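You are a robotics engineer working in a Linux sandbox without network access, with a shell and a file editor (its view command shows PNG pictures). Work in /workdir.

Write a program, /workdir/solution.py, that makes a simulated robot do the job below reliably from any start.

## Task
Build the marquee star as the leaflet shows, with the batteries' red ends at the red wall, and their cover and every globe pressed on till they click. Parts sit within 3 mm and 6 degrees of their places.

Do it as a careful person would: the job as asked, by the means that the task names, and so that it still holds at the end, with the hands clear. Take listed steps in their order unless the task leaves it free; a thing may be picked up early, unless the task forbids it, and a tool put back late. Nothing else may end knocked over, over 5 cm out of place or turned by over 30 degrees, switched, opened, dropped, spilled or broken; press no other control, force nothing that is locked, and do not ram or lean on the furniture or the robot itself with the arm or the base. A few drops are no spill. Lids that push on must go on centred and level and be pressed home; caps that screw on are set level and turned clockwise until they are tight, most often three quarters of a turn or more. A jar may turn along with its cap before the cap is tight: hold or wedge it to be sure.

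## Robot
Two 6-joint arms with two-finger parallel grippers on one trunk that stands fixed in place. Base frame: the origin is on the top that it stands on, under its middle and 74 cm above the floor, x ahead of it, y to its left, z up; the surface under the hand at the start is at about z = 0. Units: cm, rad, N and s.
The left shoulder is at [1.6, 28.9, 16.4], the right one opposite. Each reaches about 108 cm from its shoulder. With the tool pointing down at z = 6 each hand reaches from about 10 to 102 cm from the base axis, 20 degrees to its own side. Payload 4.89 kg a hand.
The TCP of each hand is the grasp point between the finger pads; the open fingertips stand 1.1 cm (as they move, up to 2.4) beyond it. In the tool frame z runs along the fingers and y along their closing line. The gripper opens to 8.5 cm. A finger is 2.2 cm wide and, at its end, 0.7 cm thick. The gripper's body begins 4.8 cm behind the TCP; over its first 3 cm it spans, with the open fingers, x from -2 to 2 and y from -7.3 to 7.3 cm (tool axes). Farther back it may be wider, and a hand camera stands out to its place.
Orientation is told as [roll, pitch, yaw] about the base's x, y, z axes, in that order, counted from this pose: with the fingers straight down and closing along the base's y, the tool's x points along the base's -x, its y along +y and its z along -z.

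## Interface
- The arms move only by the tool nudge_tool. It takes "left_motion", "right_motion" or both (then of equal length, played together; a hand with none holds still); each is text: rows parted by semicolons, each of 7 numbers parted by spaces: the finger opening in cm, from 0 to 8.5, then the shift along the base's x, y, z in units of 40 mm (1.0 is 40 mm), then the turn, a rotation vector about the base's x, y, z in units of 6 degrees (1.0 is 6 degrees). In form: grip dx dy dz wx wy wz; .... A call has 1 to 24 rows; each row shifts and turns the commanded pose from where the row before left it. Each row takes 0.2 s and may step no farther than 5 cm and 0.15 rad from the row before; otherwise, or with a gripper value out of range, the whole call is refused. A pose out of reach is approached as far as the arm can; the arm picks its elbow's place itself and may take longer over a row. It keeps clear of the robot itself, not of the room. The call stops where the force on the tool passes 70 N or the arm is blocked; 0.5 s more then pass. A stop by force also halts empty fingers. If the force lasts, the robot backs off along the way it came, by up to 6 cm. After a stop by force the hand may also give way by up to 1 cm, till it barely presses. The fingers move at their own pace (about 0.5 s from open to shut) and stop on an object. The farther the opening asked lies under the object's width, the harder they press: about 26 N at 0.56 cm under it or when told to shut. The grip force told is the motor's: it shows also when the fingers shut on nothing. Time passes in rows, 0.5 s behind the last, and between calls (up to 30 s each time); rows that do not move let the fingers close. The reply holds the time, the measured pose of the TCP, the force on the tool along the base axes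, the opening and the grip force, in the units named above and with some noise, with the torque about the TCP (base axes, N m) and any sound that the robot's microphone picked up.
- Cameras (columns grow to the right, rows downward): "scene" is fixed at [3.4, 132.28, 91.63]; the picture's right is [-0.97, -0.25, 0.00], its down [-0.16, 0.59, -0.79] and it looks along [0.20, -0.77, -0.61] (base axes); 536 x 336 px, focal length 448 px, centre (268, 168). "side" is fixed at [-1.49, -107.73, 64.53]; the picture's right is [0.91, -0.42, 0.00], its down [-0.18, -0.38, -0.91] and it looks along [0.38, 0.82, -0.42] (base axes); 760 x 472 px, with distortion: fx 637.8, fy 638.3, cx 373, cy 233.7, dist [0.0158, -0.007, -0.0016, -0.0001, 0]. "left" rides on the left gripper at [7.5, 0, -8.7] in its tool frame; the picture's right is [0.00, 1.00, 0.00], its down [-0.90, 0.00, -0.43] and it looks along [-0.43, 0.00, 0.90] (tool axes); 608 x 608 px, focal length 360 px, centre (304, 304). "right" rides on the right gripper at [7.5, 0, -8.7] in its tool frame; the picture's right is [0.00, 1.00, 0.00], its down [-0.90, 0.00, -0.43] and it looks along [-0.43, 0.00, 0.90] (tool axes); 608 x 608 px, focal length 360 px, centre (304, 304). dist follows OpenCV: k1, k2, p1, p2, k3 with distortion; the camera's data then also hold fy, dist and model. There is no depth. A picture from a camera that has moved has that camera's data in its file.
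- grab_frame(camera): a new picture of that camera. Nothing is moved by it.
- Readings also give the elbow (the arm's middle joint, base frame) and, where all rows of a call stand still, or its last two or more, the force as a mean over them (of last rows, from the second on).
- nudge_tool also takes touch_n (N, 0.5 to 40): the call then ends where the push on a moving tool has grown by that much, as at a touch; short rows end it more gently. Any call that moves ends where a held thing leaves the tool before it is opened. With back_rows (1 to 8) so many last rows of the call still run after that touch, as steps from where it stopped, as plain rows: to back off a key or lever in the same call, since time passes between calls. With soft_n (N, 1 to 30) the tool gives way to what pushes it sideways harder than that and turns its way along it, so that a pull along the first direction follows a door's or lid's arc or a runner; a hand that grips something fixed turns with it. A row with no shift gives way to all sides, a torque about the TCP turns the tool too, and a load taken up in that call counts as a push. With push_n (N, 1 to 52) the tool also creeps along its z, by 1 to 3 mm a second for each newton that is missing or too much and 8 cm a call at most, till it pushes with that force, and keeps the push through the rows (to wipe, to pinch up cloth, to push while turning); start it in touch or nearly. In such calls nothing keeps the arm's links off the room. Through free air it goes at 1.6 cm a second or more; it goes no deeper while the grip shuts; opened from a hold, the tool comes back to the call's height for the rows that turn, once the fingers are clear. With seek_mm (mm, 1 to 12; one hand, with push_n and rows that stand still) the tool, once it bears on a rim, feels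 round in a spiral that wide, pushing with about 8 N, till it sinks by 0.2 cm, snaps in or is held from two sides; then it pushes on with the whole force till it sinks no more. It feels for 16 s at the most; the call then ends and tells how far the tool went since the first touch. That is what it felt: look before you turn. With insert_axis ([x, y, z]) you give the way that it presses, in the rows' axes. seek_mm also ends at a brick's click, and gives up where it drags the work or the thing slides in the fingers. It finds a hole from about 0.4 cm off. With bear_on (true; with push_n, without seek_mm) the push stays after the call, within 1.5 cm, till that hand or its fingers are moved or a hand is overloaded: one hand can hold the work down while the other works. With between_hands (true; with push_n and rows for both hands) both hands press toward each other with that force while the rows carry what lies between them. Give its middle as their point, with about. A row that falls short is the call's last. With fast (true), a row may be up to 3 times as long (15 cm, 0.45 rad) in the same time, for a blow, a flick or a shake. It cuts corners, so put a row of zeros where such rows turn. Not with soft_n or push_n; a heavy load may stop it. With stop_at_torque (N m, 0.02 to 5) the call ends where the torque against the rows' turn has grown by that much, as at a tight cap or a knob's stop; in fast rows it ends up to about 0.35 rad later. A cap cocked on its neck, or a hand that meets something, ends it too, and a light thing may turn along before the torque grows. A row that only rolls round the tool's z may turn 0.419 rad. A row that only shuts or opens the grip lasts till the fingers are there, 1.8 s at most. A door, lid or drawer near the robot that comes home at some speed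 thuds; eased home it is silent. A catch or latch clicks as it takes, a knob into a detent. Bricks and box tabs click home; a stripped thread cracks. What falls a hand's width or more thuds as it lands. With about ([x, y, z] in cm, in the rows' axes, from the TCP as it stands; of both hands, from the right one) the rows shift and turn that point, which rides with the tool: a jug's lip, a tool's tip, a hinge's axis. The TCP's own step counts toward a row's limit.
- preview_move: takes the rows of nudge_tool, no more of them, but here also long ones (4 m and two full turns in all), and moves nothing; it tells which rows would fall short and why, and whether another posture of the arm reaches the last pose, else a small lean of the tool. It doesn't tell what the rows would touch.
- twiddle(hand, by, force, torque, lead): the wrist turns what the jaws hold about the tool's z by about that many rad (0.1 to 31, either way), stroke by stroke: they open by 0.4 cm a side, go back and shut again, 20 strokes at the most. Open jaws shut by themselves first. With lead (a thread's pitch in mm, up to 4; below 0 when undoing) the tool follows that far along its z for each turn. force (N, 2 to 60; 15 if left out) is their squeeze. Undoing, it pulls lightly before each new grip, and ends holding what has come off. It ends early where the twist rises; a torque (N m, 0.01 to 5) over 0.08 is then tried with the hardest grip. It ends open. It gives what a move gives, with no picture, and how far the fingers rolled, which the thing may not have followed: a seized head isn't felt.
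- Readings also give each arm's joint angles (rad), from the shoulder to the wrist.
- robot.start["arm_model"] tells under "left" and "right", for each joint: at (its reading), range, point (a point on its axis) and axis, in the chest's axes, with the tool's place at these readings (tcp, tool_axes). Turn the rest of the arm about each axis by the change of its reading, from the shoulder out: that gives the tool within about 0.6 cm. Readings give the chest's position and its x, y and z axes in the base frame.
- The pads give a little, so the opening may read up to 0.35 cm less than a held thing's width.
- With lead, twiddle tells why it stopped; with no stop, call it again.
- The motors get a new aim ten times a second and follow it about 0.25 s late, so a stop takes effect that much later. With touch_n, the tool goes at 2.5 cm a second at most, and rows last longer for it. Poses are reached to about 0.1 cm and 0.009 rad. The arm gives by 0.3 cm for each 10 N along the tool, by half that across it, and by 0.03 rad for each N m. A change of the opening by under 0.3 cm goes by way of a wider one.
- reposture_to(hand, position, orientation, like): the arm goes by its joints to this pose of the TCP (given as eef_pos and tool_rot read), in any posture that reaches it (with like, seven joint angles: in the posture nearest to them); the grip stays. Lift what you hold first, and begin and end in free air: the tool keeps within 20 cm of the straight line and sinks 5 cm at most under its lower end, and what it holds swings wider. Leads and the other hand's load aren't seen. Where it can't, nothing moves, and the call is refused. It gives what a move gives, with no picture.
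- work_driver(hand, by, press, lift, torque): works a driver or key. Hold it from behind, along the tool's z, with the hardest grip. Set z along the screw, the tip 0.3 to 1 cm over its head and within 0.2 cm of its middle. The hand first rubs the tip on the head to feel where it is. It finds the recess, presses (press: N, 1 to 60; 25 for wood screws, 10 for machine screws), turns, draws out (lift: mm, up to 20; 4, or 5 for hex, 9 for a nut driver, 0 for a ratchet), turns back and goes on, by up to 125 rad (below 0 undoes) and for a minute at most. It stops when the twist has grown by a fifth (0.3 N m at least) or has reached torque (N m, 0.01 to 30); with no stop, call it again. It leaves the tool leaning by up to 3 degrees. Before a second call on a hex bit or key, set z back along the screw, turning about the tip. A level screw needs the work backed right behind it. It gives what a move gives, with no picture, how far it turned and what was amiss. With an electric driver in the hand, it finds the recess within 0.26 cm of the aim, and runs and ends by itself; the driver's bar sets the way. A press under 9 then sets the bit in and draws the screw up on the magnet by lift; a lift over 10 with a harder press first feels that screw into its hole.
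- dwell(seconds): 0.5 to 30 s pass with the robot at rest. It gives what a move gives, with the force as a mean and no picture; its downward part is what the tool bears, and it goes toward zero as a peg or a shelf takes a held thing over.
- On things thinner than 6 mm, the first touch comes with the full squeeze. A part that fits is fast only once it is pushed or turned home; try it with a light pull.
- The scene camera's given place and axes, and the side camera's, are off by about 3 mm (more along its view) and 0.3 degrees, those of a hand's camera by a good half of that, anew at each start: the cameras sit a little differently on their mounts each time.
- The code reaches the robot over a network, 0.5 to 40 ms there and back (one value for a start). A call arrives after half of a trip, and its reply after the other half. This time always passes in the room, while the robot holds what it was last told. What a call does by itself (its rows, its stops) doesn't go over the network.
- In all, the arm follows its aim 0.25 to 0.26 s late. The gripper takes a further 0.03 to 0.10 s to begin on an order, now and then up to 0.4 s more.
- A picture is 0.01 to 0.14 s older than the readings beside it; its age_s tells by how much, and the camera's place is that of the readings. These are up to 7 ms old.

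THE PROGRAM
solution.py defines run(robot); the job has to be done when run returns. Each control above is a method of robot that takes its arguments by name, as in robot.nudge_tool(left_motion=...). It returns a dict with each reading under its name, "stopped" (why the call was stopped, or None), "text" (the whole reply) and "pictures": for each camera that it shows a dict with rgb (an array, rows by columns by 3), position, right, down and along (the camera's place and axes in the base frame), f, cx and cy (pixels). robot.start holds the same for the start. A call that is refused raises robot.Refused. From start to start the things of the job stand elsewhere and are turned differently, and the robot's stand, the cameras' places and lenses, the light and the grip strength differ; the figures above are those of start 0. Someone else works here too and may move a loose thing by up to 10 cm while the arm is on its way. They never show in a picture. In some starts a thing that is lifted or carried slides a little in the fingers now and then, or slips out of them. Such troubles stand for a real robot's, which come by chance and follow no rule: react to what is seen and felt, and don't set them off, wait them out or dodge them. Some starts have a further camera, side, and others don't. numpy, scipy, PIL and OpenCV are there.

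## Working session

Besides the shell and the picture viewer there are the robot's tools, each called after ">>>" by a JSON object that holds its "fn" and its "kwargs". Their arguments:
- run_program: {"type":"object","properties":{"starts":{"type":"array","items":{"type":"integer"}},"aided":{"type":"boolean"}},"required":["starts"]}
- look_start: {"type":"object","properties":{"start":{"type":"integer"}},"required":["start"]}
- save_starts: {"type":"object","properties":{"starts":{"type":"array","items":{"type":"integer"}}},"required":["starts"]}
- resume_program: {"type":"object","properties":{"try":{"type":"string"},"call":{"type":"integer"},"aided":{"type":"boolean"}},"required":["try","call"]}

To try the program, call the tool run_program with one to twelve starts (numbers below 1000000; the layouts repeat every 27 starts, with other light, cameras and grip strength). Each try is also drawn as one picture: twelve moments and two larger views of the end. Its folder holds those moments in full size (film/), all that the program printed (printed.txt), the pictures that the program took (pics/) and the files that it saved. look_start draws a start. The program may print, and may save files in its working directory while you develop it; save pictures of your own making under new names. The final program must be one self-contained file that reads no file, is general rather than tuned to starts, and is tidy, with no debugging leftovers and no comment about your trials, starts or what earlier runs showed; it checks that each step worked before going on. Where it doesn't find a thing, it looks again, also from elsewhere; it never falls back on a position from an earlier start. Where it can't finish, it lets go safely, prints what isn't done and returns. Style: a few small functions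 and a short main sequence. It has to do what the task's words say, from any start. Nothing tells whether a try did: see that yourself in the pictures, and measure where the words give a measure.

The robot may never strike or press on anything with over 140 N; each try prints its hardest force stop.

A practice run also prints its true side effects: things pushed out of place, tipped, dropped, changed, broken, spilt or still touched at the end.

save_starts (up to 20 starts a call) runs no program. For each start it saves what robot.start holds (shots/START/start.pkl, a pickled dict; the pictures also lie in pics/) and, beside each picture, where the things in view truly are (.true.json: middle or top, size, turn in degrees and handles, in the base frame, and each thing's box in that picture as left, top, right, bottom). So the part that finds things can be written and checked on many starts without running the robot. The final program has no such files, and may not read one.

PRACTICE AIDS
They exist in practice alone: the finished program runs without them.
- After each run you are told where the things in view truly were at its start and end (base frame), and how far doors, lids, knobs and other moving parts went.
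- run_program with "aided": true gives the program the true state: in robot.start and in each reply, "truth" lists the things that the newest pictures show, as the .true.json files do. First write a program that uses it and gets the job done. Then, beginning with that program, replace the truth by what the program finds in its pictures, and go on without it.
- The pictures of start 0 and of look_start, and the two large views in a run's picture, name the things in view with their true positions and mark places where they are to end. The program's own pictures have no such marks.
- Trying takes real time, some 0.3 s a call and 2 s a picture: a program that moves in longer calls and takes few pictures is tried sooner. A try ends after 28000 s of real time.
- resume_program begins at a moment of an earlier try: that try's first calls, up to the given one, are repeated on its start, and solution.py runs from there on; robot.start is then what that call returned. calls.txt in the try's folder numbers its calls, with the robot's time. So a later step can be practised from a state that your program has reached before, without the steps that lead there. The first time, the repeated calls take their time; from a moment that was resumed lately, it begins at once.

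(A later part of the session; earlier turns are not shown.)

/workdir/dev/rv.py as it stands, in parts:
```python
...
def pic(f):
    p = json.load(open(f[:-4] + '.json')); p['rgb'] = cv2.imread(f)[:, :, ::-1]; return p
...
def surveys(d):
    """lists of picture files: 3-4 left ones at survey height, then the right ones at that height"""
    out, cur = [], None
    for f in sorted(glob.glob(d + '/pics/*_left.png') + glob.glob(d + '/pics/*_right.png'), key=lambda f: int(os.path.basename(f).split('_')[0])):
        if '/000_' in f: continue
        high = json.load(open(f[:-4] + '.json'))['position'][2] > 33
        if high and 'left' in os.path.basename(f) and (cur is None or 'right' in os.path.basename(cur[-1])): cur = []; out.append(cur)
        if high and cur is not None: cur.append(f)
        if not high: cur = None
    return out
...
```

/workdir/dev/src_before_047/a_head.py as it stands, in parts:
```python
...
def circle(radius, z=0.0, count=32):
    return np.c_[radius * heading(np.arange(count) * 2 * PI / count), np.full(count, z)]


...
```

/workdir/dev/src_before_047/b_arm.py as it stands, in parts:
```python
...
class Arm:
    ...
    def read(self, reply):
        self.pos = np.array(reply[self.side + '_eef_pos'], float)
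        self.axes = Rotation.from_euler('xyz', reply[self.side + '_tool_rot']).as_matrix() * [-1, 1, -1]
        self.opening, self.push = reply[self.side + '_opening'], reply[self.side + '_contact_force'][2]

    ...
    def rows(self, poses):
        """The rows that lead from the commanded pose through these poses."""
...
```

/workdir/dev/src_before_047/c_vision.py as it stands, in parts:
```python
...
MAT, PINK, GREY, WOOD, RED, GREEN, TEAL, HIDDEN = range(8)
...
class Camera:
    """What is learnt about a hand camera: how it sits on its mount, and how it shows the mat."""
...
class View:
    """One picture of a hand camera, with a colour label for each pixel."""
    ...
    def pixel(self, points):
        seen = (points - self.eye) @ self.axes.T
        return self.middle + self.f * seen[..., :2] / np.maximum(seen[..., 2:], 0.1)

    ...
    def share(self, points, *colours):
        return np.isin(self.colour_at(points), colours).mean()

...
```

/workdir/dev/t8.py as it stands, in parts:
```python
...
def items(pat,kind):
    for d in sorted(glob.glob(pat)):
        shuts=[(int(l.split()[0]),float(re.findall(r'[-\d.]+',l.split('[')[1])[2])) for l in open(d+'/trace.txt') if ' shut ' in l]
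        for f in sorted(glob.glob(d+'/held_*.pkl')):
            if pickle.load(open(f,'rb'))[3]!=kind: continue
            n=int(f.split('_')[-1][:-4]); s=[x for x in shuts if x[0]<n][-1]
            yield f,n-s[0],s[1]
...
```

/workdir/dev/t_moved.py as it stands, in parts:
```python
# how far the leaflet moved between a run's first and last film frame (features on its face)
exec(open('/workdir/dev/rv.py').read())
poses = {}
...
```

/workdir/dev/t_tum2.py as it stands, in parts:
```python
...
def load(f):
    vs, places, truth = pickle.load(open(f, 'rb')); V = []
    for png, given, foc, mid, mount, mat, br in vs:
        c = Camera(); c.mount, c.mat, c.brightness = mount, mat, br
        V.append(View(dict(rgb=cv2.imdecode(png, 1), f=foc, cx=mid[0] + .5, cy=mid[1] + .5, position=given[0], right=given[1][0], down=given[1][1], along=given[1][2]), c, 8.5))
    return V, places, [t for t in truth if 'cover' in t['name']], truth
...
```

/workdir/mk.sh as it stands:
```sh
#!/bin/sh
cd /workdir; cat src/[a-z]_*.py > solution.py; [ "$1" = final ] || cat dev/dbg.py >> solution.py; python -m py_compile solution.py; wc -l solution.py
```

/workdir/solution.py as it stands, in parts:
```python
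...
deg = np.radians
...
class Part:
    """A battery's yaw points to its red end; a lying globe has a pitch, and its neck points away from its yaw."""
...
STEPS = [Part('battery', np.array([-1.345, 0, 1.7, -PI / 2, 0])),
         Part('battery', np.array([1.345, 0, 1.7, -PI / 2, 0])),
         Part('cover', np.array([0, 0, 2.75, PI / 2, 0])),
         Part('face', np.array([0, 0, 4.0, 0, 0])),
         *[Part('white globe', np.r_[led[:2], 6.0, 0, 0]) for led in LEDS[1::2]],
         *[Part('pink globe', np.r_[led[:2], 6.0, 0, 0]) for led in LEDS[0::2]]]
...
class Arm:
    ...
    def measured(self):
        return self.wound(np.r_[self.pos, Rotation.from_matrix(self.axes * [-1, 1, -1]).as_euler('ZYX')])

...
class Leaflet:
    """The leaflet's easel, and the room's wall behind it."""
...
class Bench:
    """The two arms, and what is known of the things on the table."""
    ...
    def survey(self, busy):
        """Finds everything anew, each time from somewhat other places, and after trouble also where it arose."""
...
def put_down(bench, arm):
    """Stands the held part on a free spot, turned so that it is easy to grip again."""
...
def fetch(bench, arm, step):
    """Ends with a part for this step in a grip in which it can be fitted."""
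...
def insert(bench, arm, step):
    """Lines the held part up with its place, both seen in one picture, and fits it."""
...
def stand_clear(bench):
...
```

View /workdir/v/a.png

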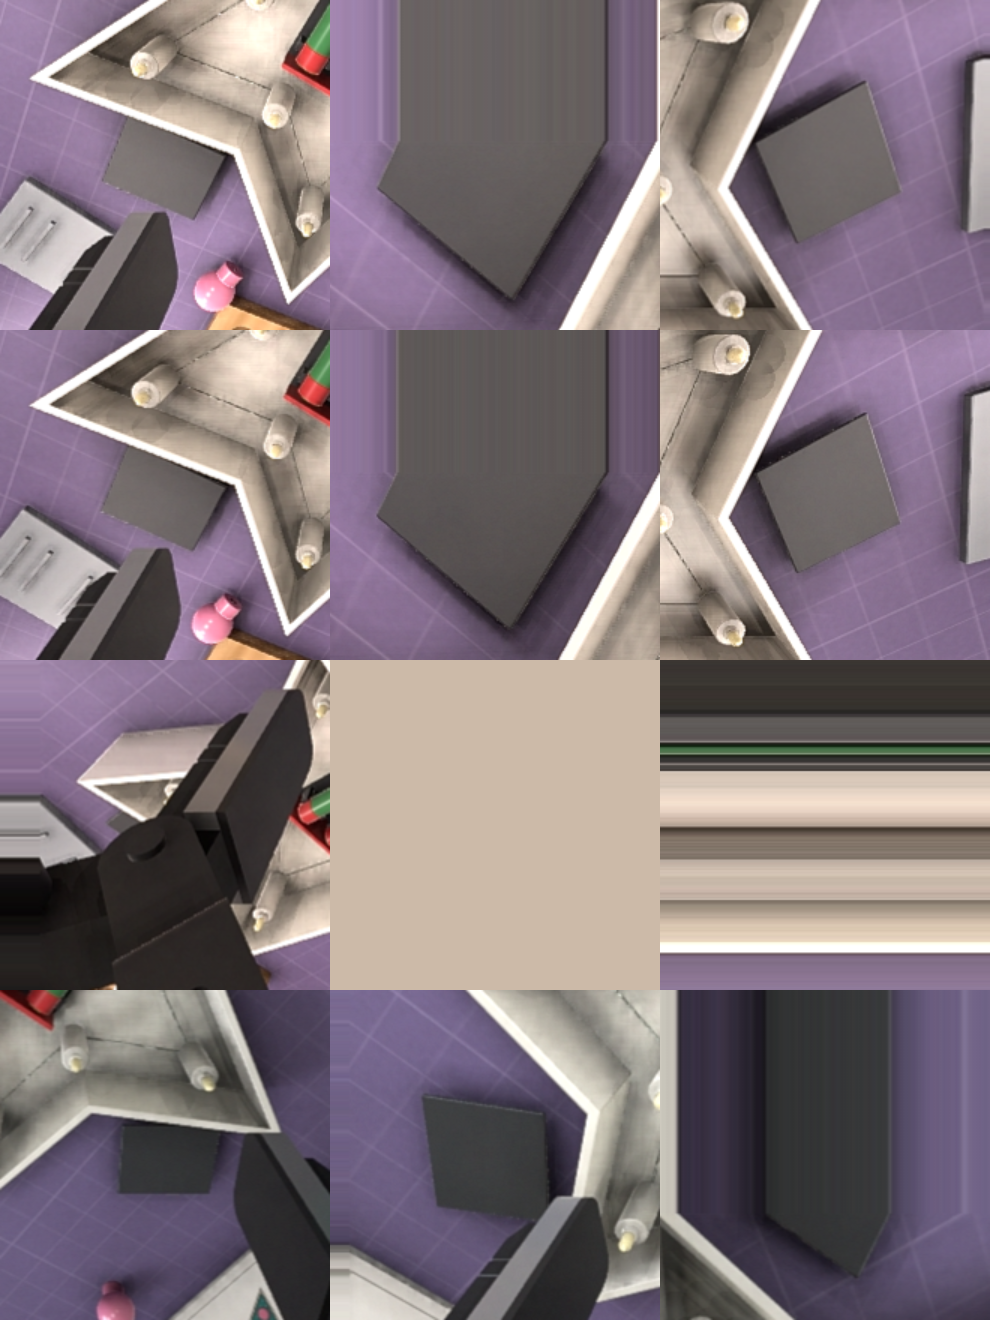

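```bash
cd /workdir && cp solution.py dev/final_candidate.py && sed -n 248,254p runs/046_start243004/calls.txt | cut -c1-140 && cat > dev/h_res.py <<'E'

# ---- harness: go on after the cover's slip
def _test(robot):
    bench = Bench(robot); arm, step = bench.right, STEPS[2]
    bench.done = STEPS[:2]; bench.star = np.array([35.13, 6.41, 0, deg(-0.78), 0]); bench.surveys = 2
    bench.leaflet = Leaflet(np.array([58.75, 8.5, 0, 0, 0]), 78.5)
    bench.strayed = [Part('cover', np.array([23.24, -26.17, 13.25, 1.8, 0.26, 0])), Part('cover', arm.measured())]
    for attempt in range(4):
        try:
            if arm.hold: put_down(bench, arm)
            bench.survey(arm); fetch(bench, arm, step); insert(bench, arm, step); print('cover fitted'); break
        except Trouble as t:
            print(t); bench.strayed.append(Part('cover', arm.measured()))
    stand_clear(bench)
_run = _test
E
./mk.sh && cat dev/h_res.py >> solution.py
```

```text
248 374.8 s nudge_tool
249 374.8 s preview_move
250 376.5 s nudge_tool
251 381.8 s nudge_tool
252 381.8 s preview_move
253 387.3 s nudge_tool
254 390.2 s nudge_tool
1378 solution.py
```

>>> {"fn": "resume_program", "kwargs": {"try": "046_start243004", "call": 250}}

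```text
start 243004: the program ran to its end; ended at 621 s after 116 calls; force stops 0; side effects: none; picture: runs/047_start243004/film.png
truly, at the start (base frame, cm): marquee star middle [37.1, 6.3, 2.4], turned -91.0 degrees; star face middle [33.1, 39.5, 0.9], turned 90.0 degrees; green battery middle [7.7, -11.2, 0.7], turned -6.0 degrees; green battery middle [15.6, -32.2, 0.7], turned -21.0 degrees; battery cover middle [23.8, -27.8, 0.5], turned -76.0 degrees; pink globe middle [32.1, -14.7, 2.2], turned -90.0 degrees; white globe middle [32.0, -19.5, 2.2], turned -90.0 degrees; pink globe middle [32.0, -29.1, 2.2], turned -90.0 degrees; white globe middle [32.0, -24.3, 2.2], turned -90.0 degrees; pink globe middle [37.6, -14.8, 2.2], turned -90.0 degrees; white globe middle [29.3, -40.2, 1.6], turned -23.0 degrees; pink globe middle [53.9, -11.7, 1.6], turned 166.0 degrees; white globe middle [52.5, -20.8, 1.6], turned 78.0 degrees; pink globe middle [50.2, -41.1, 1.6], turned 169.0 degrees; white globe middle [58.4, -21.7, 1.6], turned -14.0 degrees; star leaflet middle [68.7, 8.3, 13.3], turned -90.0 degrees
truly, at the end (base frame, cm): marquee star middle [36.7, 6.3, 2.4], turned -91.0 degrees; star face middle [33.1, 39.5, 0.9], turned 90.0 degrees; green battery middle [33.8, 6.4, 1.7], turned -90.0 degrees; green battery middle [36.6, 6.3, 1.7], turned -91.0 degrees; battery cover middle [35.2, 6.3, 3.0], turned -91.0 degrees; pink globe middle [32.1, -14.7, 2.2], turned -90.0 degrees; white globe middle [32.0, -19.5, 2.2], turned -90.0 degrees; pink globe middle [32.0, -29.1, 2.2], turned -90.0 degrees; white globe middle [32.3, -24.9, 2.4], turned -86.0 degrees; pink globe middle [37.6, -14.8, 2.2], turned -90.0 degrees; white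 globe middle [29.3, -40.2, 1.6], turned -23.0 degrees; pink globe middle [53.9, -11.7, 1.6], turned 166.0 degrees; white globe middle [52.5, -20.8, 1.6], turned 78.0 degrees; pink globe middle [50.2, -41.1, 1.6], turned 169.0 degrees; white globe middle [58.4, -21.7, 1.6], turned -14.0 degrees; globe holder middle [34.8, -24.3, 0.6], turned -90.0 degrees
cover fitted
```

```bash
cd /workdir && grep -E "choose|TROUBLE|SAID|pressed" runs/047_start243004/trace.txt | cut -c1-200; ./mk.sh final && cmp solution.py dev/final_candidate.py && awk 'length>120' solution.py; grep -nE "open\(|pickle|truth|imwrite|imread" solution.py; md5sum solution.py
```

```text
  52  463   choose grip a cover cost 1.77 [ 24.27 -19.93   3.91  58.63  29.45   9.62] clear 0.92 [ 22.2  -22.15   1.45 -36.13   8.37 198.2 ] q0.88 RELAY lean [-56.   0.] w5.90 rest 2.6
  64  516   choose grip a cover cost 1.86 [ 24.44 -19.78   3.52  60.6   33.65  12.04] clear 0.66 [ 22.24 -22.13   1.31 143.86 -10.   166.24] q0.73 RELAY lean [-56.   0.] w5.90 rest 2.6
  71  543   choose put the cover down cost 0.82 [ 57.3  -35.14   5.77  72.   -56.     0.  ] clear 2.69 [ 58.   -33.     2.58  72.     0.  ] q1.00 RELAY lean [-56.   0.] w5.90 rest 2.6
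  78  560   choose grip a cover cost 0.24 [ 58.   -33.     5.08  72.     0.     0.  ] clear 7.93 [ 58.   -33.     2.58  72.     0.  ] q1.00 ready
  81  565   choose grip a cover cost 0.44 [ 57.29 -35.35   2.74 -17.98   0.     0.  ] clear 3.54 [ 57.29 -35.35   0.24 162.02   0.  ] q0.88 ready
 111  610   pressed True off [-0.01  0.06 -0.02] yaw 0.13
1315 solution.py
0775483efc88b8e5ae243ab2af613060  solution.py
```

>>> {"fn": "run_program", "kwargs": {"starts": [621000,648001,702002,729003,756007,783009,837012,864013,891017,918018,972020,162022]}}

```text
start 621000: the program ran to its end; ended at 862 s after 605 calls; force stops 0; side effects: none; picture: runs/048_start621000/film.png
truly, at the start (base frame, cm): marquee star middle [31.8, 16.0, 2.4], turned -95.0 degrees; star face middle [38.6, 56.2, 0.9], turned -85.0 degrees; green battery middle [23.9, -26.6, 0.7], turned -60.0 degrees; green battery middle [47.3, -20.2, 0.7], turned -78.0 degrees; battery cover middle [10.3, -16.7, 0.5], turned 11.0 degrees; pink globe middle [31.8, -6.7, 2.2], turned -86.0 degrees; white globe middle [32.1, -11.5, 2.2], turned -86.0 degrees; pink globe middle [27.3, -20.2, 1.2], turned -164.0 degrees; white globe middle [32.4, -16.3, 2.2], turned -86.0 degrees; pink globe middle [45.7, -4.3, 1.6], turned -50.0 degrees; white globe middle [33.0, -25.9, 2.2], turned -86.0 degrees; pink globe middle [45.9, -12.5, 1.6], turned -93.0 degrees; white globe middle [38.2, -20.7, 2.2], turned -86.0 degrees; pink globe middle [43.7, -31.2, 1.6], turned 151.0 degrees; white globe middle [37.9, -15.9, 2.2], turned -86.0 degrees; star leaflet middle [64.0, 2.3, 13.3], turned -80.0 degrees
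truly, at the end (base frame, cm): marquee star middle [31.5, 16.0, 2.4], turned -95.0 degrees; star face middle [30.3, 14.7, 4.5], turned -167.0 degrees; green battery middle [31.4, 16.0, 1.7], turned -95.0 degrees; green battery middle [28.7, 16.2, 1.7], turned -95.0 degrees; battery cover middle [30.0, 16.1, 3.0], turned 85.0 degrees; pink globe middle [40.3, 15.2, 5.6], turned -61.0 degrees; white globe middle [24.9, 16.5, 5.6], turned -78.0 degrees; pink globe middle [32.4, 6.1, 5.6], turned -154.0 degrees; white globe middle [28.8, 21.2, 5.6], turned -78.0 degrees; pink globe middle [22.2, 22.8, 5.6], turned -9.0 degrees; white globe middle [34.5, 18.8, 5.6], turned -29.0 degrees; pink globe middle [34.0, 25.6, 5.6], turned -51.0 degrees; white globe middle [34.0, 12.7, 5.6], turned -48.0 degrees; pink globe middle [21.2, 10.8, 5.6], turned -136.0 degrees; white globe middle [28.0, 11.3, 5.6], turned -78.0 degrees
The star is built.

start 648001: the program ran to its end; ended at 754 s after 543 calls; force stops 0; side effects: none; picture: runs/048_start648001/film.png
truly, at the start (base frame, cm): marquee star middle [38.1, 13.2, 2.4], turned -90.0 degrees; star face middle [30.3, 51.6, 0.9], turned 117.0 degrees; green battery middle [17.5, 10.8, 0.7], turned -73.0 degrees; green battery middle [19.2, 1.5, 0.7], turned -168.0 degrees; battery cover middle [10.8, -8.5, 0.5], turned -98.0 degrees; pink globe middle [31.4, -10.7, 2.2], turned -85.0 degrees; white globe middle [31.8, -15.5, 2.2], turned -85.0 degrees; pink globe middle [32.6, -25.0, 2.2], turned -85.0 degrees; white globe middle [32.2, -20.3, 2.2], turned -85.0 degrees; pink globe middle [46.5, -6.1, 1.6], turned 33.0 degrees; white globe middle [33.6, -32.8, 1.6], turned 137.0 degrees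; pink globe middle [46.8, -11.2, 1.6], turned 52.0 degrees; white globe middle [55.9, -17.9, 1.6], turned 31.0 degrees; pink globe middle [51.4, -32.7, 1.6], turned 97.0 degrees; white globe middle [48.1, -18.0, 1.6], turned -158.0 degrees; star leaflet middle [64.7, 10.6, 13.3], turned -89.0 degrees
truly, at the end (base frame, cm): marquee star middle [38.0, 13.1, 2.4], turned -90.0 degrees; star face middle [35.4, 13.8, 4.5], turned 54.0 degrees; green battery middle [37.8, 13.1, 1.7], turned -90.0 degrees; battery cover middle [36.5, 13.0, 3.0], turned -90.0 degrees; pink globe middle [28.1, 19.0, 5.6], turned -55.0 degrees; white globe middle [31.3, 13.0, 5.6], turned -99.0 degrees; pink globe middle [28.2, 6.9, 5.6], turned -57.0 degrees; white globe middle [34.9, 8.1, 5.6], turned -99.0 degrees; pink globe middle [39.6, 22.9, 5.6], turned 49.0 degrees; white globe middle [40.7, 16.1, 5.6], turned -161.0 degrees; pink globe middle [46.8, 13.1, 5.6], turned 55.0 degrees; white globe middle [40.7, 10.0, 5.6], turned 61.0 degrees; pink globe middle [39.8, 3.3, 5.6], turned 144.0 degrees; white globe middle [34.8, 18.0, 5.6], turned -127.0 degrees
The star is built.

start 702002: the program ran to its end; ended at 1055 s after 713 calls; force stops 0; side effects: none; picture: runs/048_start702002/film.png
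truly, at the start (base frame, cm): marquee star middle [36.3, 4.0, 2.4], turned 176.0 degrees; star face middle [32.3, 44.3, 0.9], turned 29.0 degrees; green battery middle [12.3, -27.2, 0.7], turned -139.0 degrees; green battery middle [5.4, -9.3, 0.7], turned 60.0 degrees; battery cover middle [22.8, -29.0, 0.5], turned -92.0 degrees; pink globe middle [28.8, -16.7, 1.6], turned 166.0 degrees; white globe middle [32.9, -21.9, 2.2], turned -90.0 degrees; pink globe middle [29.7, -33.4, 1.6], turned -95.0 degrees; white globe middle [32.9, -26.7, 2.2], turned -90.0 degrees; pink globe middle [38.5, -11.9, 1.2], turned -5.0 degrees; white globe middle [34.4, -44.3, 1.6], turned -147.0 degrees; pink globe middle [48.8, -18.7, 1.6], turned 43.0 degrees; white globe middle [38.4, -31.5, 2.2], turned -90.0 degrees; pink globe middle [38.4, -36.3, 2.2], turned -90.0 degrees; white globe middle [46.2, -31.1, 1.6], turned 157.0 degrees; star leaflet middle [64.7, 12.4, 13.3], turned -94.0 degrees
truly, at the end (base frame, cm): marquee star middle [36.2, 4.3, 2.4], turned 176.0 degrees; star face middle [37.2, 6.8, 4.5], turned -39.0 degrees; pink globe middle [35.7, -4.5, 5.6], turned 177.0 degrees; white globe middle [41.4, 7.1, 5.6], turned -94.0 degrees; pink globe middle [45.9, 2.0, 5.6], turned -36.0 degrees; white globe middle [36.7, 11.0, 5.6], turned -49.0 degrees; pink globe middle [26.4, 3.2, 5.6], turned -5.0 degrees; white globe middle [39.1, 1.4, 5.6], turned -74.0 degrees; pink globe middle [30.8, 14.5, 5.6], turned 107.0 degrees; white globe middle [31.5, 7.7, 5.6], turned 12.0 degrees; pink globe middle [42.9, 13.7, 5.6], turned -33.0 degrees; white globe middle [33.0, 1.8, 5.6], turned -161.0 degrees; globe holder middle [35.6, -26.7, 0.6], turned -90.0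 degrees
Fitting a pink globe: the fingers missed the pink globe.
The star is built.

start 729003: the program ran to its end; ended at 804 s after 585 calls; force stops 0; side effects: none; picture: runs/048_start729003/film.png
truly, at the start (base frame, cm): marquee star middle [39.0, 14.5, 2.4], turned -93.0 degrees; star face middle [29.0, 50.6, 0.9], turned -1.0 degrees; green battery middle [23.0, -29.8, 0.7], turned -161.0 degrees; battery cover middle [14.1, -8.2, 0.5], turned -1.0 degrees; pink globe middle [31.2, -6.6, 2.2], turned -87.0 degrees; white globe middle [31.5, -11.4, 2.2], turned -87.0 degrees; pink globe middle [32.1, -21.0, 2.2], turned -87.0 degrees; white globe middle [31.8, -16.2, 2.2], turned -87.0 degrees; pink globe middle [44.7, -6.0, 1.6], turned -19.0 degrees; white globe middle [34.4, -37.8, 1.6], turned -146.0 degrees; pink globe middle [37.0, -11.1, 2.2], turned -87.0 degrees; white globe middle [37.5, -20.7, 2.2], turned -87.0 degrees; pink globe middle [50.6, -14.5, 1.6], turned -43.0 degrees; white globe middle [45.6, -18.4, 1.6], turned -67.0 degrees; star leaflet middle [67.2, 15.4, 13.3], turned -88.0 degrees; globe holder middle [34.5, -16.0, 0.6], turned -87.0 degrees
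truly, at the end (base frame, cm): marquee star middle [39.0, 14.5, 2.4], turned -93.0 degrees; star face middle [38.0, 15.9, 4.5], turned -22.0 degrees; green battery middle [38.9, 14.5, 1.7], turned -94.0 degrees; battery cover middle [37.5, 14.6, 3.0], turned 86.0 degrees; pink globe middle [47.8, 13.9, 5.6], turned -74.0 degrees; white globe middle [36.2, 19.6, 5.6], turned -76.0 degrees; pink globe middle [40.1, 4.6, 5.6], turned -61.0 degrees; white globe middle [32.3, 14.9, 5.6], turned -77.0 degrees; pink globe middle [28.8, 9.0, 5.6], turned 8.0 degrees; white globe middle [41.9, 17.4, 5.6], turned -92.0 degrees; pink globe middle [41.3, 24.2, 5.6], turned -60.0 degrees; white globe middle [35.6, 9.7, 5.6], turned -61.0 degrees; pink globe middle [29.6, 21.1, 5.6], turned -1.0 degrees; white globe middle [41.5, 11.3, 5.6], turned -39.0 degrees
The star is built.

start 756007: the program ran to its end; ended at 819 s after 575 calls; force stops 0; side effects: none; picture: runs/048_start756007/film.png
truly, at the start (base frame, cm): marquee star middle [37.9, 14.0, 2.4], turned 7.0 degrees; star face middle [37.0, 52.7, 0.9], turned 5.0 degrees; green battery middle [8.8, -16.0, 0.7], turned -124.0 degrees; green battery middle [12.7, 10.0, 0.7], turned -84.0 degrees; battery cover middle [21.7, -25.7, 0.5], turned -151.0 degrees; pink globe middle [25.9, -5.0, 2.2], turned -53.0 degrees; white globe middle [19.7, -16.6, 1.6], turned -161.0 degrees; pink globe middle [35.3, -21.3, 2.2], turned -84.0 degrees; white globe middle [34.9, -16.6, 2.2], turned -84.0 degrees; pink globe middle [39.4, -6.5, 2.2], turned -84.0 degrees; white globe middle [31.7, -38.5, 1.6], turned -37.0 degrees; pink globe middle [43.4, -11.0, 1.6], turned 61.0 degrees; white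 globe middle [40.8, -20.8, 2.2], turned -84.0 degrees; pink globe middle [50.7, -25.2, 1.6], turned -134.0 degrees; white globe middle [40.3, -16.0, 2.2], turned -84.0 degrees; star leaflet middle [67.5, 18.8, 13.3], turned -85.0 degrees
truly, at the end (base frame, cm): marquee star middle [37.9, 13.7, 2.4], turned 7.0 degrees; star face middle [39.4, 12.8, 4.5], turned -65.0 degrees; battery cover middle [38.1, 12.2, 3.0], turned 7.0 degrees; pink globe middle [28.0, 14.2, 5.6], turned -49.0 degrees; white globe middle [40.6, 16.8, 5.6], turned -141.0 degrees; pink globe middle [33.1, 3.2, 5.6], turned -63.0 degrees; white globe middle [33.4, 10.0, 5.6], turned -92.0 degrees; pink globe middle [36.8, 22.4, 5.6], turned -62.0 degrees; white globe middle [34.5, 16.0, 5.6], turned 44.0 degrees; pink globe middle [45.1, 4.7, 5.6], turned 68.0 degrees; white globe middle [38.7, 7.1, 5.6], turned -107.0 degrees; pink globe middle [47.4, 16.6, 5.6], turned -97.0 degrees; white globe middle [43.2, 11.2, 5.6], turned -64.0 degrees
The star is built.

start 783009: the program ran to its end; ended at 1139 s after 747 calls; force stops 0; side effects: none; picture: runs/048_start783009/film.png
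truly, at the start (base frame, cm): marquee star middle [31.0, 19.3, 2.4], turned -81.0 degrees; star face middle [32.9, 56.5, 0.9], turned 16.0 degrees; green battery middle [44.6, -14.4, 0.7], turned -136.0 degrees; green battery middle [10.4, 19.7, 0.7], turned -124.0 degrees; battery cover middle [13.3, -13.7, 0.5], turned 21.0 degrees; pink globe middle [26.5, -1.7, 2.2], turned -91.0 degrees; white globe middle [26.4, -6.5, 2.2], turned -91.0 degrees; pink globe middle [26.3, -16.1, 2.2], turned -91.0 degrees; white globe middle [26.3, -11.3, 2.2], turned -91.0 degrees; pink globe middle [37.8, -1.2, 1.6], turned -49.0 degrees; white globe middle [25.2, -27.6, 1.6], turned 131.0 degrees; pink globe middle [44.3, -5.8, 1.6], turned -12.0 degrees; white globe middle [31.8, -16.2, 2.2], turned -91.0 degrees; pink globe middle [45.7, -23.5, 1.6], turned 178.0 degrees; white globe middle [31.8, -11.4, 2.2], turned -91.0 degrees; star leaflet middle [61.0, 6.3, 13.3], turned -85.0 degrees
truly, at the end (base frame, cm): marquee star middle [30.8, 19.3, 2.4], turned -81.0 degrees; star face middle [29.6, 20.5, 4.5], turned -9.0 degrees; green battery middle [30.7, 19.2, 1.7], turned -80.0 degrees; green battery middle [28.0, 18.8, 1.7], turned -81.0 degrees; battery cover middle [29.4, 19.0, 3.0], turned 99.0 degrees; pink globe middle [39.5, 20.6, 5.6], turned -82.0 degrees; white globe middle [27.0, 23.7, 5.6], turned -82.0 degrees; pink globe middle [22.1, 11.8, 5.6], turned -67.0 degrees; white globe middle [24.2, 18.2, 5.6], turned -82.0 degrees; pink globe middle [20.2, 23.7, 5.6], turned -9.0 degrees; white globe middle [33.1, 22.7, 5.6], turned 169.0 degrees; pink globe middle [31.0, 29.2, 5.6], turned 10.0 degrees; white globe middle [34.0, 16.7, 5.6], turned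 -67.0 degrees; pink globe middle [34.0, 9.8, 5.6], turned -114.0 degrees; white globe middle [28.5, 13.9, 5.6], turned -82.0 degrees
Fitting a face: the face left the fingers.
Fitting a face: the fingers missed the face.
Fitting a pink globe: the pink globe left the fingers.
The star is built.

start 837012: the program ran to its end; ended at 806 s after 573 calls; force stops 0; side effects: none; picture: runs/048_start837012/film.png
truly, at the start (base frame, cm): marquee star middle [37.4, 17.1, 2.4], turned -95.0 degrees; star face middle [34.5, 53.4, 0.9], turned 83.0 degrees; green battery middle [12.4, -8.6, 0.7], turned -125.0 degrees; green battery middle [18.2, 12.0, 0.7], turned 155.0 degrees; battery cover middle [16.1, -19.0, 0.5], turned 155.0 degrees; pink globe middle [17.3, 0.8, 1.6], turned 9.0 degrees; white globe middle [32.8, -11.9, 2.2], turned -90.0 degrees; pink globe middle [32.8, -21.5, 2.2], turned -90.0 degrees; white globe middle [32.8, -16.7, 2.2], turned -90.0 degrees; pink globe middle [49.9, -6.8, 1.6], turned -14.0 degrees; white globe middle [28.3, -24.2, 1.6], turned 172.0 degrees; pink globe middle [44.8, -12.2, 1.6], turned 58.0 degrees; white globe middle [50.6, -24.2, 1.6], turned 96.0 degrees; pink globe middle [24.1, -35.4, 1.6], turned 56.0 degrees; white globe middle [45.5, -17.1, 1.6], turned -178.0 degrees; star leaflet middle [65.7, 20.1, 13.3], turned -95.0 degrees
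truly, at the end (base frame, cm): marquee star middle [37.2, 16.9, 2.4], turned -95.0 degrees; star face middle [34.7, 17.9, 4.5], turned 49.0 degrees; green battery middle [34.4, 17.2, 1.7], turned -95.0 degrees; green battery middle [37.1, 16.9, 1.7], turned -95.0 degrees; battery cover middle [35.7, 17.0, 3.0], turned -95.0 degrees; pink globe middle [27.9, 23.7, 5.6], turned 6.0 degrees; white globe middle [34.5, 22.1, 5.6], turned -80.0 degrees; pink globe middle [26.9, 11.7, 5.6], turned -50.0 degrees; white globe middle [30.5, 17.5, 5.6], turned -81.0 degrees; pink globe middle [46.0, 16.2, 5.6], turned -3.0 degrees; white globe middle [40.2, 19.7, 5.6], turned -135.0 degrees; pink globe middle [39.7, 26.5, 5.6], turned 99.0 degrees; white globe middle [39.7, 13.7, 5.6], turned 138.0 degrees; pink globe middle [38.1, 7.0, 5.6], turned 85.0 degrees; white globe middle [33.7, 12.2, 5.6], turned 178.0 degrees
The star is built.

start 864013: the program ran to its end; ended at 829 s after 575 calls; force stops 0; side effects: none; picture: runs/048_start864013/film.png
truly, at the start (base frame, cm): marquee star middle [35.1, 13.0, 2.4], turned -90.0 degrees; star face middle [32.3, 46.2, 0.9], turned -105.0 degrees; green battery middle [20.4, -28.2, 0.7], turned -9.0 degrees; green battery middle [47.3, -27.2, 0.7], turned -16.0 degrees; battery cover middle [15.9, -19.2, 0.5], turned -71.0 degrees; pink globe middle [32.8, -7.1, 2.2], turned -90.0 degrees; white globe middle [32.8, -11.9, 2.2], turned -90.0 degrees; pink globe middle [32.8, -21.5, 2.2], turned -90.0 degrees; white globe middle [32.8, -16.7, 2.2], turned -90.0 degrees; pink globe middle [45.4, -7.8, 1.6], turned -104.0 degrees; white globe middle [20.5, -34.3, 1.6], turned -170.0 degrees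; pink globe middle [51.9, -9.6, 1.6], turned 72.0 degrees; white globe middle [38.3, -21.5, 2.2], turned -90.0 degrees; pink globe middle [53.6, -25.5, 1.6], turned -15.0 degrees; white globe middle [52.7, -19.0, 1.6], turned 116.0 degrees; star leaflet middle [66.8, 11.4, 13.3], turned -93.0 degrees
truly, at the end (base frame, cm): marquee star middle [34.9, 13.1, 2.4], turned -90.0 degrees; star face middle [33.8, 11.8, 4.5], turned -162.0 degrees; green battery middle [34.8, 13.1, 1.7], turned -90.0 degrees; green battery middle [32.0, 13.1, 1.7], turned -90.0 degrees; battery cover middle [33.4, 13.1, 3.0], turned 90.0 degrees; pink globe middle [43.7, 13.1, 5.6], turned -74.0 degrees; white globe middle [31.8, 18.0, 5.6], turned -75.0 degrees; pink globe middle [25.0, 19.1, 5.6], turned -45.0 degrees; white globe middle [28.2, 13.1, 5.6], turned -74.0 degrees; pink globe middle [36.6, 22.9, 5.6], turned -74.0 degrees; white globe middle [37.6, 10.0, 5.6], turned -153.0 degrees; pink globe middle [25.1, 7.0, 5.6], turned 117.0 degrees; white globe middle [37.6, 16.2, 5.6], turned -60.0 degrees; pink globe middle [36.6, 3.3, 5.6], turned 30.0 degrees; white globe middle [31.8, 8.1, 5.6], turned 147.0 degrees
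The star is built.

start 891017: the program ran to its end; ended at 822 s after 578 calls; force stops 0; side effects: none; picture: runs/048_start891017/film.png
truly, at the start (base frame, cm): marquee star middle [35.1, 8.0, 2.4], turned -90.0 degrees; star face middle [32.0, 40.1, 0.9], turned 5.0 degrees; green battery middle [11.0, 4.5, 0.7], turned -66.0 degrees; green battery middle [26.5, -36.4, 0.7], turned -157.0 degrees; battery cover middle [15.0, -29.7, 0.5], turned -81.0 degrees; pink globe middle [32.8, -12.1, 2.2], turned -90.0 degrees; white globe middle [32.8, -16.9, 2.2], turned -90.0 degrees; pink globe middle [32.8, -26.5, 2.2], turned -90.0 degrees; white globe middle [32.8, -21.7, 2.2], turned -90.0 degrees; pink globe middle [38.3, -12.1, 2.2], turned -90.0 degrees; white globe middle [34.9, -39.0, 1.6], turned -15.0 degrees; pink globe middle [46.6, -16.6, 1.6], turned -64.0 degrees; white globe middle [49.9, -31.0, 1.6], turned 135.0 degrees; pink globe middle [58.8, -27.3, 1.6], turned -41.0 degrees; white globe middle [54.1, -21.1, 1.6], turned -37.0 degrees; star leaflet middle [64.5, 4.9, 13.3], turned -99.0 degrees
truly, at the end (base frame, cm): marquee star middle [34.9, 7.9, 2.4], turned -90.0 degrees; star face middle [33.8, 9.3, 4.5], turned -18.0 degrees; green battery middle [32.0, 7.9, 1.7], turned -90.0 degrees; green battery middle [34.7, 7.9, 1.7], turned -89.0 degrees; battery cover middle [33.4, 7.9, 3.0], turned -90.0 degrees; pink globe middle [36.5, 17.7, 5.6], turned -92.0 degrees; white globe middle [31.8, 12.9, 5.6], turned -90.0 degrees; pink globe middle [25.1, 1.8, 5.6], turned -64.0 degrees; white globe middle [28.2, 7.9, 5.6], turned -90.0 degrees; pink globe middle [43.7, 8.0, 5.6], turned -75.0 degrees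; white globe middle [37.6, 11.0, 5.6], turned 45.0 degrees; pink globe middle [25.0, 13.9, 5.6], turned -15.0 degrees; white globe middle [37.6, 4.9, 5.6], turned -179.0 degrees; pink globe middle [36.6, -1.9, 5.6], turned -14.0 degrees; white globe middle [31.8, 3.0, 5.6], turned 85.0 degrees
The star is built.

start 918018: the program ran to its end; ended at 905 s after 650 calls; force stops 0; side effects: none; picture: runs/048_start918018/film.png
truly, at the start (base frame, cm): marquee star middle [37.3, 14.4, 2.4], turned -92.0 degrees; star face middle [32.9, 49.1, 0.9], turned -79.0 degrees; green battery middle [17.1, 16.2, 0.7], turned -163.0 degrees; green battery middle [20.8, -16.0, 0.7], turned -136.0 degrees; battery cover middle [11.9, -18.7, 0.5], turned 86.0 degrees; pink globe middle [32.8, -7.1, 2.2], turned -90.0 degrees; white globe middle [20.8, -12.8, 1.2], turned -53.0 degrees; pink globe middle [32.8, -21.5, 2.2], turned -90.0 degrees; white globe middle [32.8, -16.7, 2.2], turned -90.0 degrees; pink globe middle [38.3, -7.1, 2.2], turned -90.0 degrees; white globe middle [26.1, -28.8, 1.6], turned -119.0 degrees; pink globe middle [38.3, -11.9, 2.2], turned -90.0 degrees; white globe middle [53.9, -14.6, 1.6], turned -38.0 degrees; pink globe middle [35.3, -32.4, 1.6], turned 9.0 degrees; white globe middle [46.0, -13.0, 1.6], turned -165.0 degrees; star leaflet middle [65.2, 21.0, 13.3], turned -95.0 degrees
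truly, at the end (base frame, cm): marquee star middle [36.9, 14.3, 2.4], turned -93.0 degrees; star face middle [36.8, 14.4, 4.5], turned -93.0 degrees; green battery middle [34.1, 14.5, 1.7], turned -93.0 degrees; green battery middle [36.8, 14.3, 1.7], turned -94.0 degrees; battery cover middle [35.4, 14.4, 3.0], turned 87.0 degrees; pink globe middle [45.7, 13.9, 5.6], turned -78.0 degrees; white globe middle [39.5, 11.1, 5.6], turned 118.0 degrees; pink globe middle [27.4, 20.9, 5.6], turned -48.0 degrees; white globe middle [33.6, 9.5, 5.6], turned -93.0 degrees; pink globe middle [26.8, 8.8, 5.6], turned -62.0 degrees; white globe middle [39.8, 17.2, 5.6], turned -47.0 degrees; pink globe middle [39.1, 24.0, 5.6], turned -78.0 degrees; white globe middle [34.1, 19.4, 5.6], turned 5.0 degrees; pink globe middle [38.1, 4.5, 5.6], turned 56.0 degrees; white globe middle [30.3, 14.6, 5.6], turned -124.0 degrees
The star is built.

start 972020: the program ran to its end; ended at 813 s after 585 calls; force stops 0; side effects: none; picture: runs/048_start972020/film.png
truly, at the start (base frame, cm): marquee star middle [35.7, 5.6, 2.4], turned -102.0 degrees; star face middle [32.2, 43.6, 0.9], turned 82.0 degrees; green battery middle [8.5, -0.7, 0.7], turned 97.0 degrees; green battery middle [8.3, -7.0, 0.7], turned 25.0 degrees; battery cover middle [13.2, -22.6, 0.5], turned 143.0 degrees; pink globe middle [29.7, -16.9, 1.6], turned -109.0 degrees; white globe middle [32.8, -21.9, 2.2], turned -90.0 degrees; pink globe middle [32.8, -31.5, 2.2], turned -90.0 degrees; white globe middle [32.8, -26.7, 2.2], turned -90.0 degrees; pink globe middle [38.3, -17.1, 2.2], turned -90.0 degrees; white globe middle [32.2, -39.6, 1.6], turned 90.0 degrees; pink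 globe middle [52.5, -19.5, 1.6], turned 65.0 degrees; white globe middle [38.3, -31.5, 2.2], turned -90.0 degrees; pink globe middle [54.8, -27.9, 1.6], turned 114.0 degrees; white globe middle [47.3, -19.3, 1.6], turned 81.0 degrees; star leaflet middle [66.7, 6.6, 13.3], turned -89.0 degrees
truly, at the end (base frame, cm): marquee star middle [35.4, 5.6, 2.4], turned -102.0 degrees; star face middle [33.1, 6.8, 4.5], turned 42.0 degrees; battery cover middle [34.0, 5.9, 3.0], turned 79.0 degrees; pink globe middle [27.0, 13.5, 5.6], turned -75.0 degrees; white globe middle [28.9, 6.9, 5.6], turned -87.0 degrees; pink globe middle [24.6, 1.6, 5.6], turned -42.0 degrees; white globe middle [31.4, 1.3, 5.6], turned -86.0 degrees; pink globe middle [44.1, 3.8, 5.6], turned -70.0 degrees; white globe middle [38.7, 8.0, 5.6], turned 169.0 degrees; pink globe middle [39.0, 14.8, 5.6], turned 98.0 degrees; white globe middle [37.5, 2.0, 5.6], turned -56.0 degrees; pink globe middle [35.1, -4.4, 5.6], turned 146.0 degrees; white globe middle [33.4, 11.0, 5.6], turned 115.0 degrees; globe holder middle [35.6, -26.7, 0.6], turned -90.0 degrees
The star is built.

start 162022: the program ran to its end; ended at 796 s after 575 calls; force stops 0; side effects: none; picture: runs/048_start162022/film.png
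truly, at the start (base frame, cm): marquee star middle [35.1, 13.0, 2.4], turned -90.0 degrees; star face middle [35.4, 46.0, 0.9], turned -90.0 degrees; green battery middle [9.1, 1.7, 0.7], turned -2.0 degrees; green battery middle [15.7, 5.9, 0.7], turned 18.0 degrees; battery cover middle [17.1, -23.9, 0.5], turned -5.0 degrees; pink globe middle [17.2, -6.0, 1.6], turned 114.0 degrees; white globe middle [32.8, -11.9, 2.2], turned -90.0 degrees; pink globe middle [32.8, -21.5, 2.2], turned -90.0 degrees; white globe middle [32.8, -16.7, 2.2], turned -90.0 degrees; pink globe middle [38.3, -7.1, 2.2], turned -90.0 degrees; white globe middle [19.0, -14.8, 1.6], turned 157.0 degrees; pink globe middle [51.7, -7.3, 1.6], turned 22.0 degrees; white globe middle [46.8, -23.4, 1.6], turned 12.0 degrees; pink globe middle [30.9, -38.5, 1.6], turned 49.0 degrees; white globe middle [48.9, -13.6, 1.6], turned -111.0 degrees; star leaflet middle [67.4, 3.2, 13.3], turned -86.0 degrees
truly, at the end (base frame, cm): marquee star middle [35.0, 12.9, 2.4], turned -90.0 degrees; star face middle [34.0, 11.6, 4.5], turned -162.0 degrees; green battery middle [34.9, 12.9, 1.7], turned -90.0 degrees; green battery middle [32.2, 12.9, 1.7], turned -90.0 degrees; battery cover middle [33.6, 12.9, 3.0], turned 90.0 degrees; pink globe middle [36.8, 22.7, 5.6], turned 134.0 degrees; white globe middle [32.0, 17.9, 5.6], turned -75.0 degrees; pink globe middle [25.2, 19.0, 5.6], turned -45.0 degrees; white globe middle [31.9, 8.0, 5.6], turned -90.0 degrees; pink globe middle [43.9, 12.9, 5.6], turned -75.0 degrees; white globe middle [28.4, 12.9, 5.6], turned 171.0 degrees; pink globe middle [36.7, 3.1, 5.6], turned 36.0 degrees; white globe middle [37.8, 16.0, 5.6], turned 60.0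 degrees; pink globe middle [25.2, 6.9, 5.6], turned 138.0 degrees; white globe middle [37.8, 9.9, 5.6], turned -83.0 degrees
The star is built.
```

```bash
cd /workdir && python dev/t_moved.py runs/048_* ; cat > dev/q5.py <<'E'
import numpy as np
# globes (pink, white alternating), face middle+turn, body turn, cover (x,y,turn) or None, batteries
R={
621000:([40.3,15.2,24.9,16.5,32.4,6.1,28.8,21.2,22.2,22.8,34.5,18.8,34.0,25.6,34.0,12.7,21.2,10.8,28.0,11.3],(31.5,16.0,-95),(30.3,14.7,-167),(30.0,16.1,85),[(31.4,16.0,-95),(28.7,16.2,-95)]),
648001:([28.1,19.0,31.3,13.0,28.2,6.9,34.9,8.1,39.6,22.9,40.7,16.1,46.8,13.1,40.7,10.0,39.8,3.3,34.8,18.0],(38.0,13.1,-90),(35.4,13.8,54),(36.5,13.0,-90),[(37.8,13.1,-90)]),
702002:([35.7,-4.5,41.4,7.1,45.9,2.0,36.7,11.0,26.4,3.2,39.1,1.4,30.8,14.5,31.5,7.7,42.9,13.7,33.0,1.8],(36.2,4.3,176),(37.2,6.8,-39),None,[]),
729003:([47.8,13.9,36.2,19.6,40.1,4.6,32.3,14.9,28.8,9.0,41.9,17.4,41.3,24.2,35.6,9.7,29.6,21.1,41.5,11.3],(39.0,14.5,-93),(38.0,15.9,-22),(37.5,14.6,86),[(38.9,14.5,-94)]),
756007:([28.0,14.2,40.6,16.8,33.1,3.2,33.4,10.0,36.8,22.4,34.5,16.0,45.1,4.7,38.7,7.1,47.4,16.6,43.2,11.2],(37.9,13.7,7),(39.4,12.8,-65),(38.1,12.2,7),[]),
783009:([39.5,20.6,27.0,23.7,22.1,11.8,24.2,18.2,20.2,23.7,33.1,22.7,31.0,29.2,34.0,16.7,34.0,9.8,28.5,13.9],(30.8,19.3,-81),(29.6,20.5,-9),(29.4,19.0,99),[(30.7,19.2,-80),(28.0,18.8,-81)]),
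837012:([27.9,23.7,34.5,22.1,26.9,11.7,30.5,17.5,46.0,16.2,40.2,19.7,39.7,26.5,39.7,13.7,38.1,7.0,33.7,12.2],(37.2,16.9,-95),(34.7,17.9,49),(35.7,17.0,-95),[(34.4,17.2,-95),(37.1,16.9,-95)]),
864013:([43.7,13.1,31.8,18.0,25.0,19.1,28.2,13.1,36.6,22.9,37.6,10.0,25.1,7.0,37.6,16.2,36.6,3.3,31.8,8.1],(34.9,13.1,-90),(33.8,11.8,-162),(33.4,13.1,90),[(34.8,13.1,-90),(32.0,13.1,-90)]),
891017:([36.5,17.7,31.8,12.9,25.1,1.8,28.2,7.9,43.7,8.0,37.6,11.0,25.0,13.9,37.6,4.9,36.6,-1.9,31.8,3.0],(34.9,7.9,-90),(33.8,9.3,-18),(33.4,7.9,-90),[(32.0,7.9,-90),(34.7,7.9,-89)]),
918018:([45.7,13.9,39.5,11.1,27.4,20.9,33.6,9.5,26.8,8.8,39.8,17.2,39.1,24.0,34.1,19.4,38.1,4.5,30.3,14.6],(36.9,14.3,-93),(36.8,14.4,-93),(35.4,14.4,87),[(34.1,14.5,-93),(36.8,14.3,-94)]),
972020:([27.0,13.5,28.9,6.9,24.6,1.6,31.4,1.3,44.1,3.8,38.7,8.0,39.0,14.8,37.5,2.0,35.1,-4.4,33.4,11.0],(35.4,5.6,-102),(33.1,6.8,42),(34.0,5.9,79),[]),
162022:([36.8,22.7,32.0,17.9,25.2,19.0,31.9,8.0,43.9,12.9,28.4,12.9,36.7,3.1,37.8,16.0,25.2,6.9,37.8,9.9],(35.0,12.9,-90),(34.0,11.6,-162),(33.6,12.9,90),[(34.9,12.9,-90),(32.2,12.9,-90)])}
h=lambda a: np.array([np.cos(np.radians(a)),np.sin(np.radians(a))]); w=lambda a,p:(a+p/2)%p-p/2
for s,(g,b,f,c,bt) in R.items():
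    yaw=b[2]+90; C=np.array(b[:2])-1.478*h(yaw); g=np.reshape(g,(10,2))
    eg=max(min(np.linalg.norm(C+(5.18 if i%2 else 10.27)*h(yaw+36*(i%2)+72*k)-p) for k in range(5)) for i,p in enumerate(g))
    print(s,'globes %.2f'%eg,'face %.2f %d'%(np.linalg.norm(np.array(f[:2])-1.378*h(f[2]+90)-C),w(f[2]-b[2],72)),
      'cover %.2f %d'%(np.linalg.norm(c[:2]-C),w(c[2]-b[2],180)) if c else '', ['%.2f %d'%(min(np.linalg.norm(C+k*1.345*h(yaw)-x[:2]) for k in (1,-1)),w(x[2]-b[2],360)) for x in bt])
import pickle; pickle.dump({s:(np.array(v[1][:2])-1.478*h(v[1][2]+90)) for s,v in R.items()},open('/tmp/c.pkl','wb'))
E
python dev/q5.py; cat > dev/q6.py <<'E'
exec(open('dev/rv.py').read())
import pickle
C=pickle.load(open('/tmp/c.pkl','rb')); rows=[]
for s in (648001,702002,729003,756007,972020):
    d='runs/048_start%d'%s; c=np.r_[C[s],2.4]; tiles=[]
    fs=sorted(glob.glob(d+'/pics/*_right.png')+glob.glob(d+'/pics/*_left.png'), key=lambda f:int(os.path.basename(f).split('_')[0]))
    for f in fs[15:]:
        v=View(pic(f),Camera(),2.0); p=v.pixel(c)
        if not(20<p[0]<590 and 20<p[1]<500): continue
        if v.share(c+circle(3.5,1.6),TEAL)>0.3: break
        r=int(6*v.f/np.linalg.norm(v.eye-c))
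        im=cv2.resize(cv2.getRectSubPix(cv2.imread(f),(2*r,2*r),(float(p[0]),float(p[1]))),(200,200),interpolation=cv2.INTER_CUBIC)
        cv2.putText(im,'%d %s'%(s,os.path.basename(f)[:5]),(4,14),0,0.45,(0,255,255),1); tiles.append(im)
    tiles=tiles[-8:]; rows.append(np.hstack(tiles+[0*tiles[0]]*(8-len(tiles))))
cv2.imwrite('v/a.png',np.vstack(rows))
E
python dev/q6.py
```

```text
048_start729003 layout 3 [ 0.02  7.04 16.31]
048_start864013 layout 13 [14.26 18.57 28.33]
12 runs
621000 globes 0.10 face 0.09 0 cover 0.04 0 ['0.03 0', '0.05 0']
648001 globes 0.18 face 0.11 0 cover 0.10 0 ['0.07 0']
702002 globes 0.12 face 0.05 1  []
729003 globes 0.14 face 0.06 -1 cover 0.03 -1 ['0.03 -1']
756007 globes 0.06 face 0.07 0 cover 0.04 0 []
783009 globes 0.12 face 0.08 0 cover 0.09 0 ['0.09 1', '0.06 0']
837012 globes 0.10 face 0.04 0 cover 0.04 0 ['0.06 0', '0.03 0']
864013 globes 0.12 face 0.05 0 cover 0.02 0 ['0.03 0', '0.08 0']
891017 globes 0.12 face 0.10 0 cover 0.02 0 ['0.08 0', '0.07 1']
918018 globes 0.07 face 0.09 0 cover 0.03 0 ['0.06 0', '0.03 -1']
972020 globes 0.13 face 0.15 0 cover 0.05 1 []
162022 globes 0.11 face 0.05 0 cover 0.08 0 ['0.03 0', '0.02 0']
```

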